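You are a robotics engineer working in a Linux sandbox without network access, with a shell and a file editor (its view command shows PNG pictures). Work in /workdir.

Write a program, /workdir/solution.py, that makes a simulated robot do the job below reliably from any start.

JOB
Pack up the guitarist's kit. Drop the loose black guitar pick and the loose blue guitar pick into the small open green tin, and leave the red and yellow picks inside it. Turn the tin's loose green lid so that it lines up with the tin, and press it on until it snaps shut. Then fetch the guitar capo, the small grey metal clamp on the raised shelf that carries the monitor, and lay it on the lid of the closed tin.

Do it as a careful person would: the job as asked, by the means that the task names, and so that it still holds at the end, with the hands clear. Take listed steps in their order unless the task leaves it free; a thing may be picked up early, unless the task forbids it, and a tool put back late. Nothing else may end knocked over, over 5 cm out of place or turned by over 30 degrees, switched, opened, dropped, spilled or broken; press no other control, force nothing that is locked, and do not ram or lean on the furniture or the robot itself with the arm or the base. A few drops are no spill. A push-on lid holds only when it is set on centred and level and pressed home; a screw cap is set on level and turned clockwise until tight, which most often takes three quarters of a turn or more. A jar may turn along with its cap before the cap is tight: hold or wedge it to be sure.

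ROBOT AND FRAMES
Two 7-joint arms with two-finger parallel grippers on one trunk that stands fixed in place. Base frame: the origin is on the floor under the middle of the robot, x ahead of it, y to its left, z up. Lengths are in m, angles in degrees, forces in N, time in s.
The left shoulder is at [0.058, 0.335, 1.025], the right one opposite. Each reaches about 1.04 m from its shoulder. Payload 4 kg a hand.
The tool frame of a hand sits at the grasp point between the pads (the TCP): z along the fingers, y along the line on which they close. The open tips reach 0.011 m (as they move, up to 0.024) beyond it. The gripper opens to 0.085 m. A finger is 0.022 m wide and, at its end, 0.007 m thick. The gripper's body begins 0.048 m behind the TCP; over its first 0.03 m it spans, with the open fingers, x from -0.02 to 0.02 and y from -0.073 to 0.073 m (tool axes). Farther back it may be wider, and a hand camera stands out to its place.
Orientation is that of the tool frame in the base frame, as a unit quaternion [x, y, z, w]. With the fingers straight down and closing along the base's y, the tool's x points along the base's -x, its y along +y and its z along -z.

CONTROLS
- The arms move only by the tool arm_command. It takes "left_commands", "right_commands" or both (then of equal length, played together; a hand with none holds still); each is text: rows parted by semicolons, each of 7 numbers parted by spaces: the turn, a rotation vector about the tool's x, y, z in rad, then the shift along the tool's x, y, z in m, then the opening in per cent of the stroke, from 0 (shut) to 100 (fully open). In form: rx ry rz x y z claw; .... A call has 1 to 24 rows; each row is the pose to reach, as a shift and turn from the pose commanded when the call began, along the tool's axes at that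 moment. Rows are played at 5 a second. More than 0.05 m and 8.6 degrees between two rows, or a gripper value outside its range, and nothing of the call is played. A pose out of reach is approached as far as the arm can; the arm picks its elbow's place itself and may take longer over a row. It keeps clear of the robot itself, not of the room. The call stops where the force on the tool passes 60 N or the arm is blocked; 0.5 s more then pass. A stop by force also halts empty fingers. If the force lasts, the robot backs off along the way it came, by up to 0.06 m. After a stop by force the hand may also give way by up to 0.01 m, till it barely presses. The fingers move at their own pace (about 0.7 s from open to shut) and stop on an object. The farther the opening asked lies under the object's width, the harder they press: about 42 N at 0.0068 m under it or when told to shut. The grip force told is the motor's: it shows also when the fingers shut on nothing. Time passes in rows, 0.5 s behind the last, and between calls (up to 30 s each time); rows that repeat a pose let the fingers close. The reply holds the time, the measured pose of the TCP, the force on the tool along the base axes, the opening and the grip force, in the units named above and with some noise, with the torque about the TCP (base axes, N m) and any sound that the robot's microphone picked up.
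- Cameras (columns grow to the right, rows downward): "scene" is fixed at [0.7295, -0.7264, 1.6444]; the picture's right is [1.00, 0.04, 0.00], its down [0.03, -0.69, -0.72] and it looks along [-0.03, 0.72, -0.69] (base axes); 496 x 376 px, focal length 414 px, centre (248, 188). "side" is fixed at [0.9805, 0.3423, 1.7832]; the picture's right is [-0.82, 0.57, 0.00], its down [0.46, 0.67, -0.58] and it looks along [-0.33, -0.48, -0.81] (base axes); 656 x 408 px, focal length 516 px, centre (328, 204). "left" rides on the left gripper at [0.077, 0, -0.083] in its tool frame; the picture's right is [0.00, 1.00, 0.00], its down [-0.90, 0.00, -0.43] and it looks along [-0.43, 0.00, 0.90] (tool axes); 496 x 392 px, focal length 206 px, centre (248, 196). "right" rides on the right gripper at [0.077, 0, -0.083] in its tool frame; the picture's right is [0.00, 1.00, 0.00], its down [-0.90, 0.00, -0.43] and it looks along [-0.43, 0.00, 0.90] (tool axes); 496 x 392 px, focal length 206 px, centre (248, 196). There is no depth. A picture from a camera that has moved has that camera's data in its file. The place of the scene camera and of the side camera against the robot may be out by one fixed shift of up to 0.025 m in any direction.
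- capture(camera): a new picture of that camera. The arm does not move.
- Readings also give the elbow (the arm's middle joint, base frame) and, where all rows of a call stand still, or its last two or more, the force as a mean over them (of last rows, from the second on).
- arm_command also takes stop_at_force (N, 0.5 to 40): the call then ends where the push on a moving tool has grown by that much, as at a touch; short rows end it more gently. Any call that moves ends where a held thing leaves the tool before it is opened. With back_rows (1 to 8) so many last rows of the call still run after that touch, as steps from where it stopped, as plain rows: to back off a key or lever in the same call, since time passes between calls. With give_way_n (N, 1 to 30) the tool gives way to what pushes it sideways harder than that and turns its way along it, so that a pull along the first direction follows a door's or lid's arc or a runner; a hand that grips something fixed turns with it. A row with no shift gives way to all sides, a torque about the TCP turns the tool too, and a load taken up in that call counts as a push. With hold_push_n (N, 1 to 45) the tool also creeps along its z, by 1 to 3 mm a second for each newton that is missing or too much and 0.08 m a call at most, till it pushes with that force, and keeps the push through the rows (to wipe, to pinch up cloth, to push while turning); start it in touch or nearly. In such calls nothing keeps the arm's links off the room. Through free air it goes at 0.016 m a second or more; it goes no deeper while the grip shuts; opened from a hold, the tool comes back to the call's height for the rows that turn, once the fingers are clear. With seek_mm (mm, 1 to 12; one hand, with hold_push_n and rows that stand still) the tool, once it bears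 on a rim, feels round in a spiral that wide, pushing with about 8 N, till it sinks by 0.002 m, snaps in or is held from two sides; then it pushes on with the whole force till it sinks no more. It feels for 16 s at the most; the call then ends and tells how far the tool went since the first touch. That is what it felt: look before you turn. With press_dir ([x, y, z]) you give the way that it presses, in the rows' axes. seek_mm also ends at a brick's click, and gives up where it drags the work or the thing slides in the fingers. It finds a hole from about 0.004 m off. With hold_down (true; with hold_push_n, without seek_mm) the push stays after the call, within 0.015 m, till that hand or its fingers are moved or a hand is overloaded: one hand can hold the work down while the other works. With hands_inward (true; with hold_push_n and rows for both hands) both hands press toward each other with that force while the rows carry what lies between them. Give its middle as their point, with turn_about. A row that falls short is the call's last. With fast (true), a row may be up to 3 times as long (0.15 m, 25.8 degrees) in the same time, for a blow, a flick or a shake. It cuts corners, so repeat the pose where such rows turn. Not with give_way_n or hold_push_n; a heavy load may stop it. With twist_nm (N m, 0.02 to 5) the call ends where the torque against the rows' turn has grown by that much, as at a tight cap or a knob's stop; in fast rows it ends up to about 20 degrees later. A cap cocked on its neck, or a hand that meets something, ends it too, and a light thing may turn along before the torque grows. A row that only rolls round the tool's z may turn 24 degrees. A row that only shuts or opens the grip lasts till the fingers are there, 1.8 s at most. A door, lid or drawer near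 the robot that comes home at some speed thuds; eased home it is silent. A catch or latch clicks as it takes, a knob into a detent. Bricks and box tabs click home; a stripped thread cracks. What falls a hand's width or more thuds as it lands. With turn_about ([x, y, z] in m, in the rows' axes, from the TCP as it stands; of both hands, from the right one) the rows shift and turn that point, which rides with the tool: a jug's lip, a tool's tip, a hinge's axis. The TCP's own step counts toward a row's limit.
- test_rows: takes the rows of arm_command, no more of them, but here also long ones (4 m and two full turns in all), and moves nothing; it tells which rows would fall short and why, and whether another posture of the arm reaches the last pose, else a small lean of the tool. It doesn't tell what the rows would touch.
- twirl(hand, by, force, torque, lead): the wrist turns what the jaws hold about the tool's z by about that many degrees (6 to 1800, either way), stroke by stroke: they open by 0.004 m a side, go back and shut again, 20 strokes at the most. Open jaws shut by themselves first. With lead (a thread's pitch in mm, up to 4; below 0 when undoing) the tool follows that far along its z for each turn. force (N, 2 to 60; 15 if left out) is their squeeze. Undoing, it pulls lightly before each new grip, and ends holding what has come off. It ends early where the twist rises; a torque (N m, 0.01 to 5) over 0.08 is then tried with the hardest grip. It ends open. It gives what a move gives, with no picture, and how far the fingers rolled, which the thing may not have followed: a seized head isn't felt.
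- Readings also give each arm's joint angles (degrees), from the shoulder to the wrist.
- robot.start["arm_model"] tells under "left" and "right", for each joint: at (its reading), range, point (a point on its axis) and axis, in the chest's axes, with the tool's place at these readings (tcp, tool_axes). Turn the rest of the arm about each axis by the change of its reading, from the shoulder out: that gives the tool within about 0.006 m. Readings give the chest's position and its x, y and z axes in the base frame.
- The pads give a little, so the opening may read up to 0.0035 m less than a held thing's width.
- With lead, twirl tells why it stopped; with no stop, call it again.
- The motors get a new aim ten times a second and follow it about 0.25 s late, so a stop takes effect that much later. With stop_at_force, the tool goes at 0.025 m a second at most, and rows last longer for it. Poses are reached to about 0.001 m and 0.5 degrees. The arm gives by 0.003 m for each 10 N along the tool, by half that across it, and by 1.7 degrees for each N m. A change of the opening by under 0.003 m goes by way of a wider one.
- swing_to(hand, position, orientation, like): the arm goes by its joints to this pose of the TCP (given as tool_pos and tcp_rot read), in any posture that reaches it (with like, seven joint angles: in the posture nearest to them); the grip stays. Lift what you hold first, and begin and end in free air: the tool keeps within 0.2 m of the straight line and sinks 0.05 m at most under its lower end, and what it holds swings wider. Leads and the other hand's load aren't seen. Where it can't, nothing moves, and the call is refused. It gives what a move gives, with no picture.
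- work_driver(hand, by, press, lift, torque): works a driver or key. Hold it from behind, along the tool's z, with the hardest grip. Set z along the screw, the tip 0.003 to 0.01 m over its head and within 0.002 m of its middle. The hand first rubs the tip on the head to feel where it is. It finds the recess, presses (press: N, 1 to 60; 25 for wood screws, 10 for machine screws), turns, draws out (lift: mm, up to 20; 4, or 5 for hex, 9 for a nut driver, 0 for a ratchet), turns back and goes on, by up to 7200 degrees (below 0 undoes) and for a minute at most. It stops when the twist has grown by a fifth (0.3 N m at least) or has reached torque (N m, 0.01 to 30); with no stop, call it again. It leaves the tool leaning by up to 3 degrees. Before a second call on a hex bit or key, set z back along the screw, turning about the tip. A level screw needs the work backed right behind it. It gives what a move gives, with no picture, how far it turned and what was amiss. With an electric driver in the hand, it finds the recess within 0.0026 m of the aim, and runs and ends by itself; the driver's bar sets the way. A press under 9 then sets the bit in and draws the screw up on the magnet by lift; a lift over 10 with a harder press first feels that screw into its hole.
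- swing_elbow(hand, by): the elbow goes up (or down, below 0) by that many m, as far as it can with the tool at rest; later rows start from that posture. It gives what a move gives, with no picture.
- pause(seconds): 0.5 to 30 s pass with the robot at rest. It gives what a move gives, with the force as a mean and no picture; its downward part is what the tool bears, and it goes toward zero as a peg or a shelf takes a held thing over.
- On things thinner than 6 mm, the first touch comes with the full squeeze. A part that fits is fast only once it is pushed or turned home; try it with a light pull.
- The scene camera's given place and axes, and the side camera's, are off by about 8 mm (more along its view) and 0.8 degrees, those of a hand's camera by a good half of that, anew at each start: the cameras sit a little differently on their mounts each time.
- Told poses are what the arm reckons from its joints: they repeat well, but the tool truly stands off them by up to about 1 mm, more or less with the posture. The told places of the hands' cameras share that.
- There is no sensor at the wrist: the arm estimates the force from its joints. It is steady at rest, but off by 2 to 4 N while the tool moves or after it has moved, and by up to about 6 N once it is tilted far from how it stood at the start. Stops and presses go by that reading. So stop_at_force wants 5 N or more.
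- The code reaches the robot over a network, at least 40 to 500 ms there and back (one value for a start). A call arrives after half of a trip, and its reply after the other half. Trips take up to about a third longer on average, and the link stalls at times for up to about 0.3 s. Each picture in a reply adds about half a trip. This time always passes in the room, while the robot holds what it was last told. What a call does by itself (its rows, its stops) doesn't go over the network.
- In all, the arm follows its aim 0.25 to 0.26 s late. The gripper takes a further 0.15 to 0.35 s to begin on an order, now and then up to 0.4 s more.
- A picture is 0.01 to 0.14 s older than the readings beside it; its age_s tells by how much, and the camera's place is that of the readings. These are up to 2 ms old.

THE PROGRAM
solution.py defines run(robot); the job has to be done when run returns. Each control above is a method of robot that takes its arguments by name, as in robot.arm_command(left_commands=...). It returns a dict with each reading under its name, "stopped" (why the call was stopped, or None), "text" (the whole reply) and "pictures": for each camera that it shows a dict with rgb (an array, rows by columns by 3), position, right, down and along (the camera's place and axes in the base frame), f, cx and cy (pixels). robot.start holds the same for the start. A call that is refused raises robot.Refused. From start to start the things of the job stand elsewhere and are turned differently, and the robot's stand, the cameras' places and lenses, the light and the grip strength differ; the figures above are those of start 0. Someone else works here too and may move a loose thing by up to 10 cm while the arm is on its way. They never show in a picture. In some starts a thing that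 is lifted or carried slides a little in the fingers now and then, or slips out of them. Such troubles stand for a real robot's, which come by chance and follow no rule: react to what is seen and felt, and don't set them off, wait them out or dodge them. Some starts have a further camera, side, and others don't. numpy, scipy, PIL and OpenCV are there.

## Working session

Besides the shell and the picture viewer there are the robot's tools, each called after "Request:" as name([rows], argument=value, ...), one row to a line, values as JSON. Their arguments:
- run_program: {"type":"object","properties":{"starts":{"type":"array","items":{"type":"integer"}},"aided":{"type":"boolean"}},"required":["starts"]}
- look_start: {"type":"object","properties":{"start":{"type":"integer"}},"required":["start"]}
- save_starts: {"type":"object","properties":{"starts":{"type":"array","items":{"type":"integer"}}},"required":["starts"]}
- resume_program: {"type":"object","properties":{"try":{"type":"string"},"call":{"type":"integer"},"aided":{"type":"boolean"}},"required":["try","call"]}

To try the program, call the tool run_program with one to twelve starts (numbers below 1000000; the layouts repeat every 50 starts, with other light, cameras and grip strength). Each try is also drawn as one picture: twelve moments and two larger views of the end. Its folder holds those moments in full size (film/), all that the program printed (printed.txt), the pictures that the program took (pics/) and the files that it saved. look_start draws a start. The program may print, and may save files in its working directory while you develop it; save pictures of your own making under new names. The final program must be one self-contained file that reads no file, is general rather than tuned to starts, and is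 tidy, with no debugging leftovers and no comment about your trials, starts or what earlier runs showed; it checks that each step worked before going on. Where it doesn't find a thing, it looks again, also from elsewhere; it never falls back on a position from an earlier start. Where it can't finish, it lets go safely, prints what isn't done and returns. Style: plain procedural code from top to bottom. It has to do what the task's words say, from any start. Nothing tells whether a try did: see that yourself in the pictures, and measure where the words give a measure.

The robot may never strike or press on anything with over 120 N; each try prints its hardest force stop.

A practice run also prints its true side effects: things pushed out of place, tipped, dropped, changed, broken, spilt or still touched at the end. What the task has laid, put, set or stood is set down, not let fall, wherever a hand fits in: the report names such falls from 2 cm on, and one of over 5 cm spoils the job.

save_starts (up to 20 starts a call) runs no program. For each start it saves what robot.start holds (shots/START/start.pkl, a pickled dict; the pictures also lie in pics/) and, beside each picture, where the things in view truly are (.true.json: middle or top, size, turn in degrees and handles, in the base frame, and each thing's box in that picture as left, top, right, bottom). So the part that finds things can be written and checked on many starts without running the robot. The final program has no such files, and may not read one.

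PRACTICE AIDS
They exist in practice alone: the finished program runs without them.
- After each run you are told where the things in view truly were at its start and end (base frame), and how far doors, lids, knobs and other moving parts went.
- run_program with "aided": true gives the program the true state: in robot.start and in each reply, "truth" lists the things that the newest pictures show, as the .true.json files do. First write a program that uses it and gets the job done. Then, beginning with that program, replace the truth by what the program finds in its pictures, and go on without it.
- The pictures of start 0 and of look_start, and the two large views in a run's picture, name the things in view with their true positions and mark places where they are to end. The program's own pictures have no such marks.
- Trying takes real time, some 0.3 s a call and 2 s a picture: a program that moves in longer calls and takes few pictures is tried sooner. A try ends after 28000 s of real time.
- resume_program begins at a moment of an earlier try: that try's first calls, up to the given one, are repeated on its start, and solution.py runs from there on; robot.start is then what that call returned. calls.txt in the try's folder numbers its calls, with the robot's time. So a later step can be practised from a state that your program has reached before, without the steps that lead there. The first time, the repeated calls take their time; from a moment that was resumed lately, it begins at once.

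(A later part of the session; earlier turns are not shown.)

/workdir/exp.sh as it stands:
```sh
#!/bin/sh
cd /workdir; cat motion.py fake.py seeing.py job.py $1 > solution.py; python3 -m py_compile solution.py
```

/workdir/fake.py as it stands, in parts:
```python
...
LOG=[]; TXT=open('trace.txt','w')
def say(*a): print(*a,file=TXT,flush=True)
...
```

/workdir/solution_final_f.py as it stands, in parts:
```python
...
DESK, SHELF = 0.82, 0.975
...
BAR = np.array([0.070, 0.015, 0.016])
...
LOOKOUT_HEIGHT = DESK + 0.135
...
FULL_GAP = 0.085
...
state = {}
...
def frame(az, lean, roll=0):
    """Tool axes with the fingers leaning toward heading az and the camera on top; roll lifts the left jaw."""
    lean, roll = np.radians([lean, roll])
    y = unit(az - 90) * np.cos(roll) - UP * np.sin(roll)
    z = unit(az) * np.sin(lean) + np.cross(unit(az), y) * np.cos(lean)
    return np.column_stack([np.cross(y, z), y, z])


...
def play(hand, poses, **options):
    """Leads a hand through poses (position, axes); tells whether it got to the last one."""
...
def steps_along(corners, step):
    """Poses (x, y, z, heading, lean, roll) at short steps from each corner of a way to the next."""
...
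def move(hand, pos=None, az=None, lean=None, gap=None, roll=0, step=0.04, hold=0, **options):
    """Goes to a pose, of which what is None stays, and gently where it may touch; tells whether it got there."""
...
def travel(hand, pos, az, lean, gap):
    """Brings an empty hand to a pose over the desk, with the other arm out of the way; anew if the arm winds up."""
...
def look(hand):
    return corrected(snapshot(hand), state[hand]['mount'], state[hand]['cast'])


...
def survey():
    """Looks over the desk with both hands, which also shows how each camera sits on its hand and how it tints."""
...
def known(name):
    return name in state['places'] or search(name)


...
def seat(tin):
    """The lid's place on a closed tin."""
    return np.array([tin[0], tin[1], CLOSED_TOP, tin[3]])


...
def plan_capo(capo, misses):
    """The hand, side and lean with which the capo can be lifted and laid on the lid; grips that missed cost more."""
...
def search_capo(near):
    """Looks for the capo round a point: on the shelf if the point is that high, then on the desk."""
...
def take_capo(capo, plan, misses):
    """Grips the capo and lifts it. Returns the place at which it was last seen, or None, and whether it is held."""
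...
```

View /workdir/v/a.png

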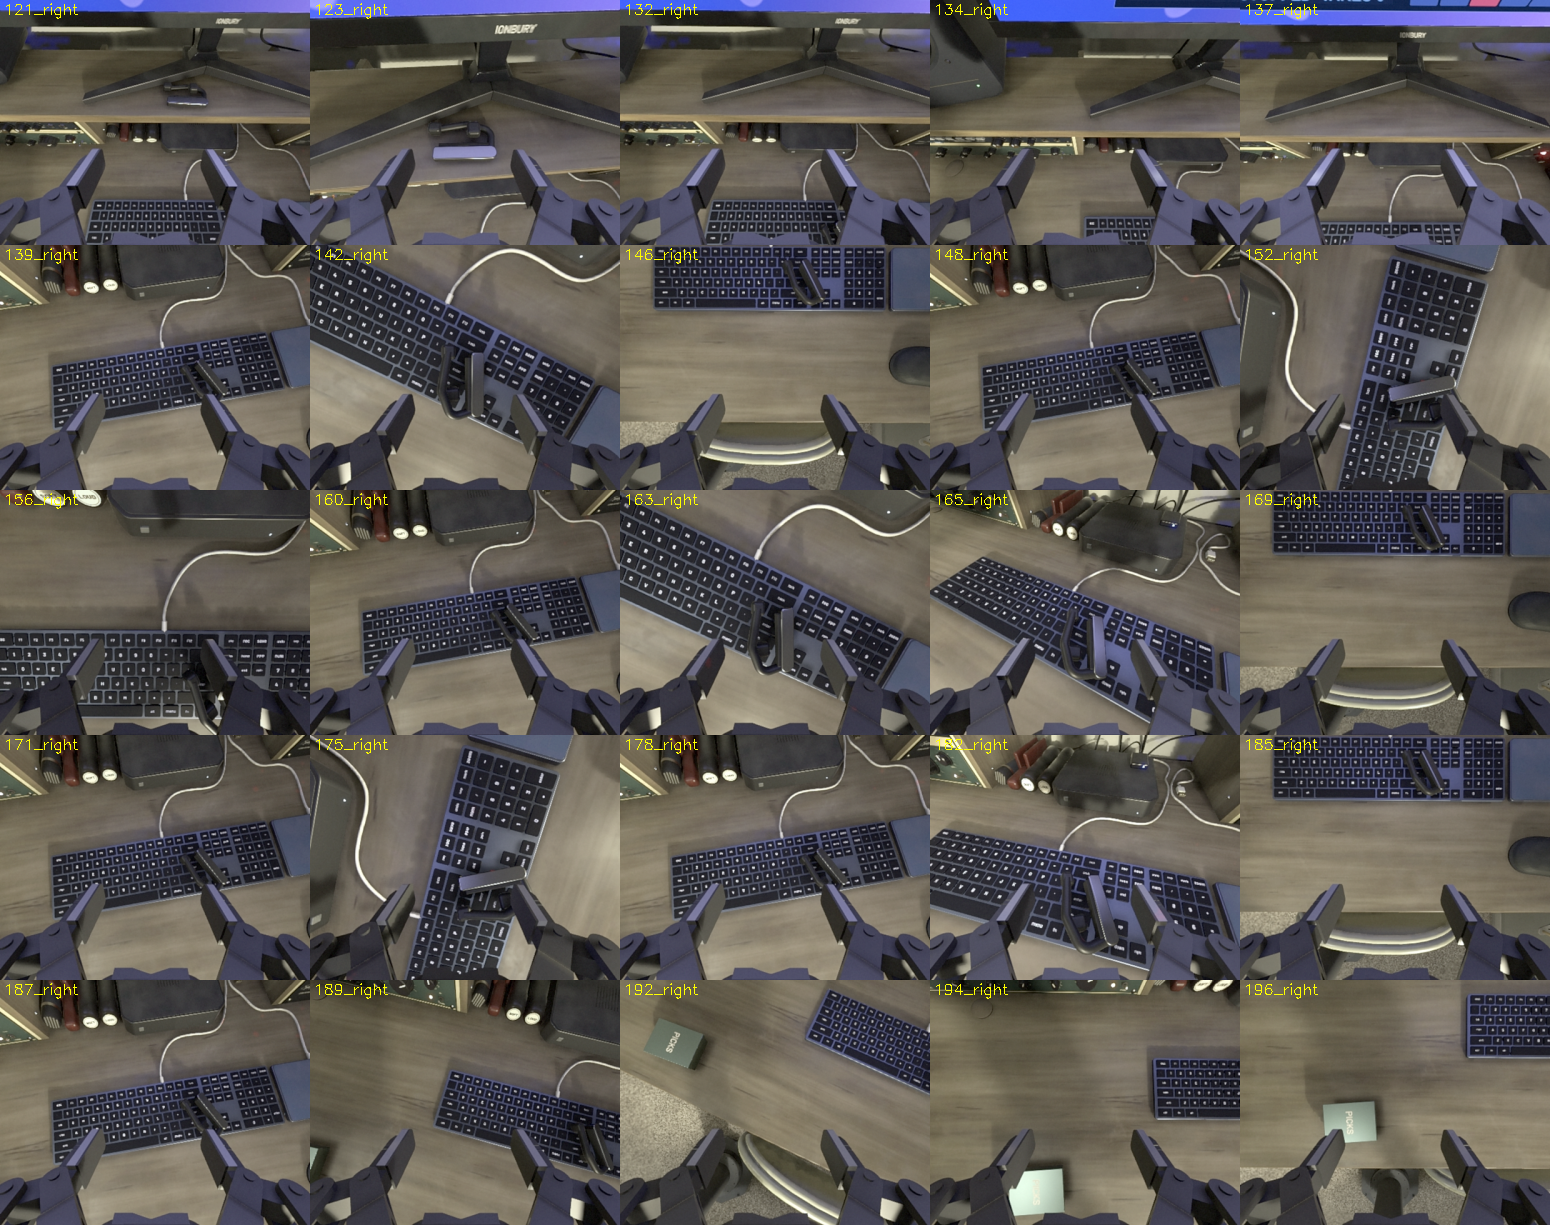

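View /workdir/v/b.png

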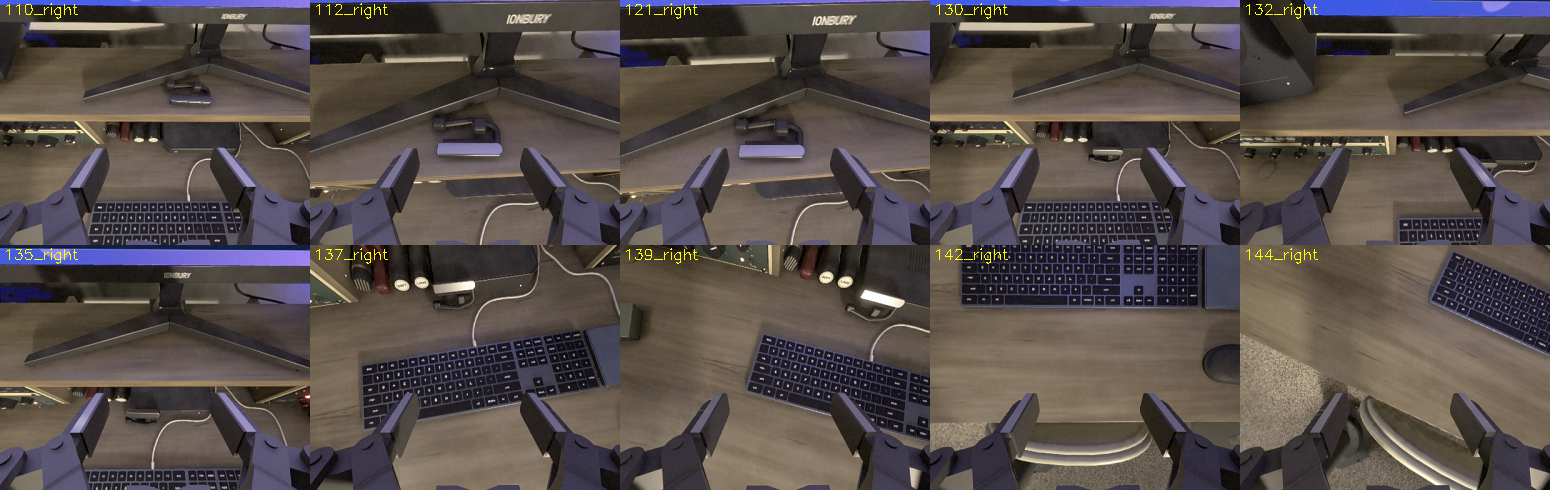

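View /workdir/v/c.png

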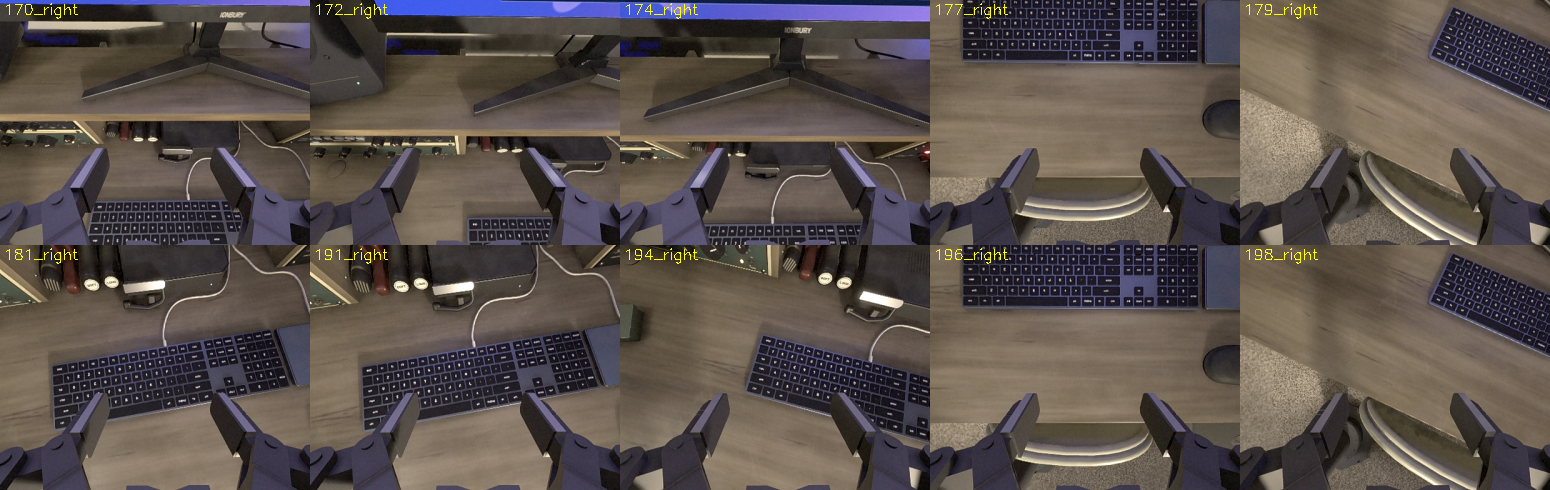

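```bash
cd /workdir && cat e35.py; echo -----; cat fake.py; echo -----; cat t65.py | head -40
```

```text
_bring = bring_capo
def bring_capo(hand, flip, lean):
    arm = state[hand]
    if arm['pos'][2] > SHELF and not state.get('dropped'):
        state['dropped'] = True
        k = int(abs(state['places']['closed tin'][0]) * 1e5) % 7
        x = (0.925, 0.915, 0.905, 0.895, 0.885, 0.87, 0.85)[k]
        say('DROP AT', x)
        carry(hand, np.array([x + 0.02, *arm['pos'][1:]]), 0, lean, holds_capo)
        if holds_capo(hand):
            move(hand, np.array([x - 0.02, *arm['pos'][1:]]), gap=0.078, step=0.006)
            move(hand, np.array([0.84, *arm['pos'][1:]]), gap=0.03)
        return False
    return _bring(hand, flip, lean)

def pack(todo):
    state['loose'] = []
    survey()
    print('RESULT', close_tin() and lay_capo())
-----
import pickle,sys
np.set_printoptions(precision=4,suppress=True,linewidth=200)
LOG=[]; TXT=open('trace.txt','w')
def say(*a): print(*a,file=TXT,flush=True)
def trace(hand,goal,options):
    r=state['reply']; ax=goal[1]; az=np.degrees(np.arctan2(ax[0,1],-ax[1,1])); goal=np.array([*goal[0],az,np.degrees(np.arctan2(ax[:,2]@unit(az),-ax[2,2]))])
    if r.get('truth'): state['truth']=r['truth']
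    extra=[l for l in r['text'].split('\n') if not l.startswith(('left','right','chest','time','stopped'))]
    st=r['stopped'] and ('TOUCH' if 'as much as was asked' in r['stopped'] else r['stopped'][:110])
    say('  %s t=%.0f'%(hand[0],r['time']),goal[:3],'%.0f %.0f'%tuple(goal[3:]),'err',((tcp(hand)-goal[:3])*1000).round(1),'F',r[hand+'_force'],'g',r[hand+'_finger_gap'],r[hand+'_finger_force'],st or '',extra or '',{k:v for k,v in options.items() if k!='press_dir'} or '','J',[round(a) for a in r[hand+'_joint angles']])
def log_view(hand,picture,reply):
    if 'heard' in reply.get('text',''): say('CAPTURE HEARD',reply['text'])
    f=sys._getframe(2); tag=f.f_code.co_name
    if tag=='look': tag=f.f_back.f_code.co_name
    if tag=='look_past_capo': tag='bring_capo'
    LOG.append(dict(pic=picture,hand=hand,tag=tag,gap=float(read(hand,'finger_gap')),force=float(read(hand,'finger_force')),pose=tool_pose(hand),truth=state.get('truth'),mount=state[hand].get('mount'),cast=state[hand].get('cast'),places={k:v.copy() for k,v in state['places'].items()}))
    say('LOOK',len(LOG)-1,hand,tag)
def report(seen):
    for n,p in seen.items():
        msg=''
        ts=[t for t in state.get('truth') or [] if t['name']=={'tin':'pick tin','lid':'tin lid','closed tin':'tin lid','capo':'guitar capo'}.get(n,'guitar pick')]
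        if ts and p is not None:
            t=min(ts,key=lambda t:apart(t['centre'],p)); pick=t['name']=='guitar pick'
            msg='off %s z %.1f turn %.1f tilt %s'%(((p[:2]-t['centre'][:2])*1000).round(1),(p[2]-t['foot_top_z'][1])*1000,wrap(p[3]-t['yaw']+(90 if pick else -90),360 if pick or n=='capo' else 180),t['tilt'])
        say('   saw',n,p,msg)
def dump(): pickle.dump(LOG,open('log.pkl','wb'))
-----
import pickle, numpy as np, cv2, sys, importlib.util
src=open('motion.py').read()+open('seeing.py').read()+''.join(l for l in open('job.py') if '#DEBUG' not in l)
import types; S=types.ModuleType('S'); exec(src,S.__dict__)
np.set_printoptions(precision=4,suppress=True,linewidth=200)
def view_of(e): return S.corrected(S.make_view(e['pic'],e['pose'],e['gap']),e['mount'],e['cast'])
def guess_of(e):
    pos,axes=e['pose']; az=np.degrees(np.arctan2(axes[0,1],-axes[1,1])); lean=np.degrees(np.arcsin(axes[:,2]@S.unit(az)))
    return np.array([*(pos-S.lid_pose(np.array([0,0,0,az]),az,lean)[0]),az])
if __name__=='__main__':
    L=pickle.load(open(f'runs/{sys.argv[1]}/log.pkl','rb')); e=L[int(sys.argv[2])]; v=view_of(e); g=guess_of(e)
    o=S.rectangle(S.LID); o=np.dstack([o,o@(0,0)])
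    place,steps=S.fit_outline(v,o,0.008,S.box_contrast,g,(0.014,0.014,0.008,4),(0.002,0.002,0.002,2))
    print(g,place,[t for t in e['truth'] if t['name']=='tin lid'])
    print(np.round(S.green_contrast(steps),1),np.round(S.any_contrast(steps),1))
    seen=np.isfinite(steps[:,1]).mean(); print(seen,(S.box_contrast(steps)>1.3).mean()/seen,(S.green_contrast(steps)>1.3).mean()/seen)
    px=S.silhouette(v,o,0.008,place[None])[0]
    im=e['pic']['rgb'][...,::-1]; im=(255*(im/255.)**0.6).astype(np.uint8); im=cv2.resize(im,None,fx=2,fy=2,interpolation=cv2.INTER_CUBIC)
    for (a,b),g in zip(px,S.box_contrast(steps)):
        cv2.circle(im,tuple(((a+b)/2*2+0.5).astype(int)),2,(0,255,0) if g>1.3 else (0,0,255) if g==g else (255,0,0),-1)
    cv2.imwrite('v/a.png',im)
```

```bash
cd /workdir && cat > e36.py <<'E'

SPOTS = ((0.63, -0.16, -25, 35), (0.60, -0.31, 0, 35), (0.63, -0.46, 25, 35), (0.72, -0.34, -10, 35))
def before():
    for x, y, az, lean in SPOTS:
        travel('right', np.array([x, y, LOOKOUT_HEIGHT]), az, lean, FULL_GAP); look('right')
def after():
    for x, y, az, lean in SPOTS:
        travel('right', np.array([x, y, LOOKOUT_HEIGHT]), az, lean, FULL_GAP); look('right')

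def pack(todo):
    state['loose'] = []
    survey()
    known('tin')
    state.update(cover='closed tin', places={'closed tin': seat(state['places']['tin'])})
    say('KEYS', repr(state['keyboard']))
    before()
    capo = search_capo(np.array([0.9, -0.3, SHELF + BAR[2]]))
    for _ in range(4):
        plan = plan_capo(capo, [])
        capo, held = take_capo(capo, plan, [])
        if held: break
    hand, flip, lean = plan
    arm = state[hand]
    rng = np.random.default_rng(int(abs(state['places']['closed tin'][0]) * 1e7))
    n = rng.integers(1, 5); y, z = arm['pos'][1:]
    way = [(p[:3], frame(*p[3:])) for p in steps_along([np.array([*arm['pos'], arm['az'], lean, 0]), np.array([0.84, y, z, 0, lean, 0])], 0.025)]
    say('DROP', n, len(way))
    play(hand, way[:n - 1]) if n > 1 else None
    arm['gap'] = 0.078
    play(hand, way[n - 1:] + way[-1:] * 2)
    move(hand, np.array([0.84, y, z]), gap=FULL_GAP, hold=3)
    after()
    LOG.append(dict(tag='keys', keyboard=state['keyboard'], tin=state['places']['closed tin']))
E
./exp.sh e36.py
```

```text
(no output)
```

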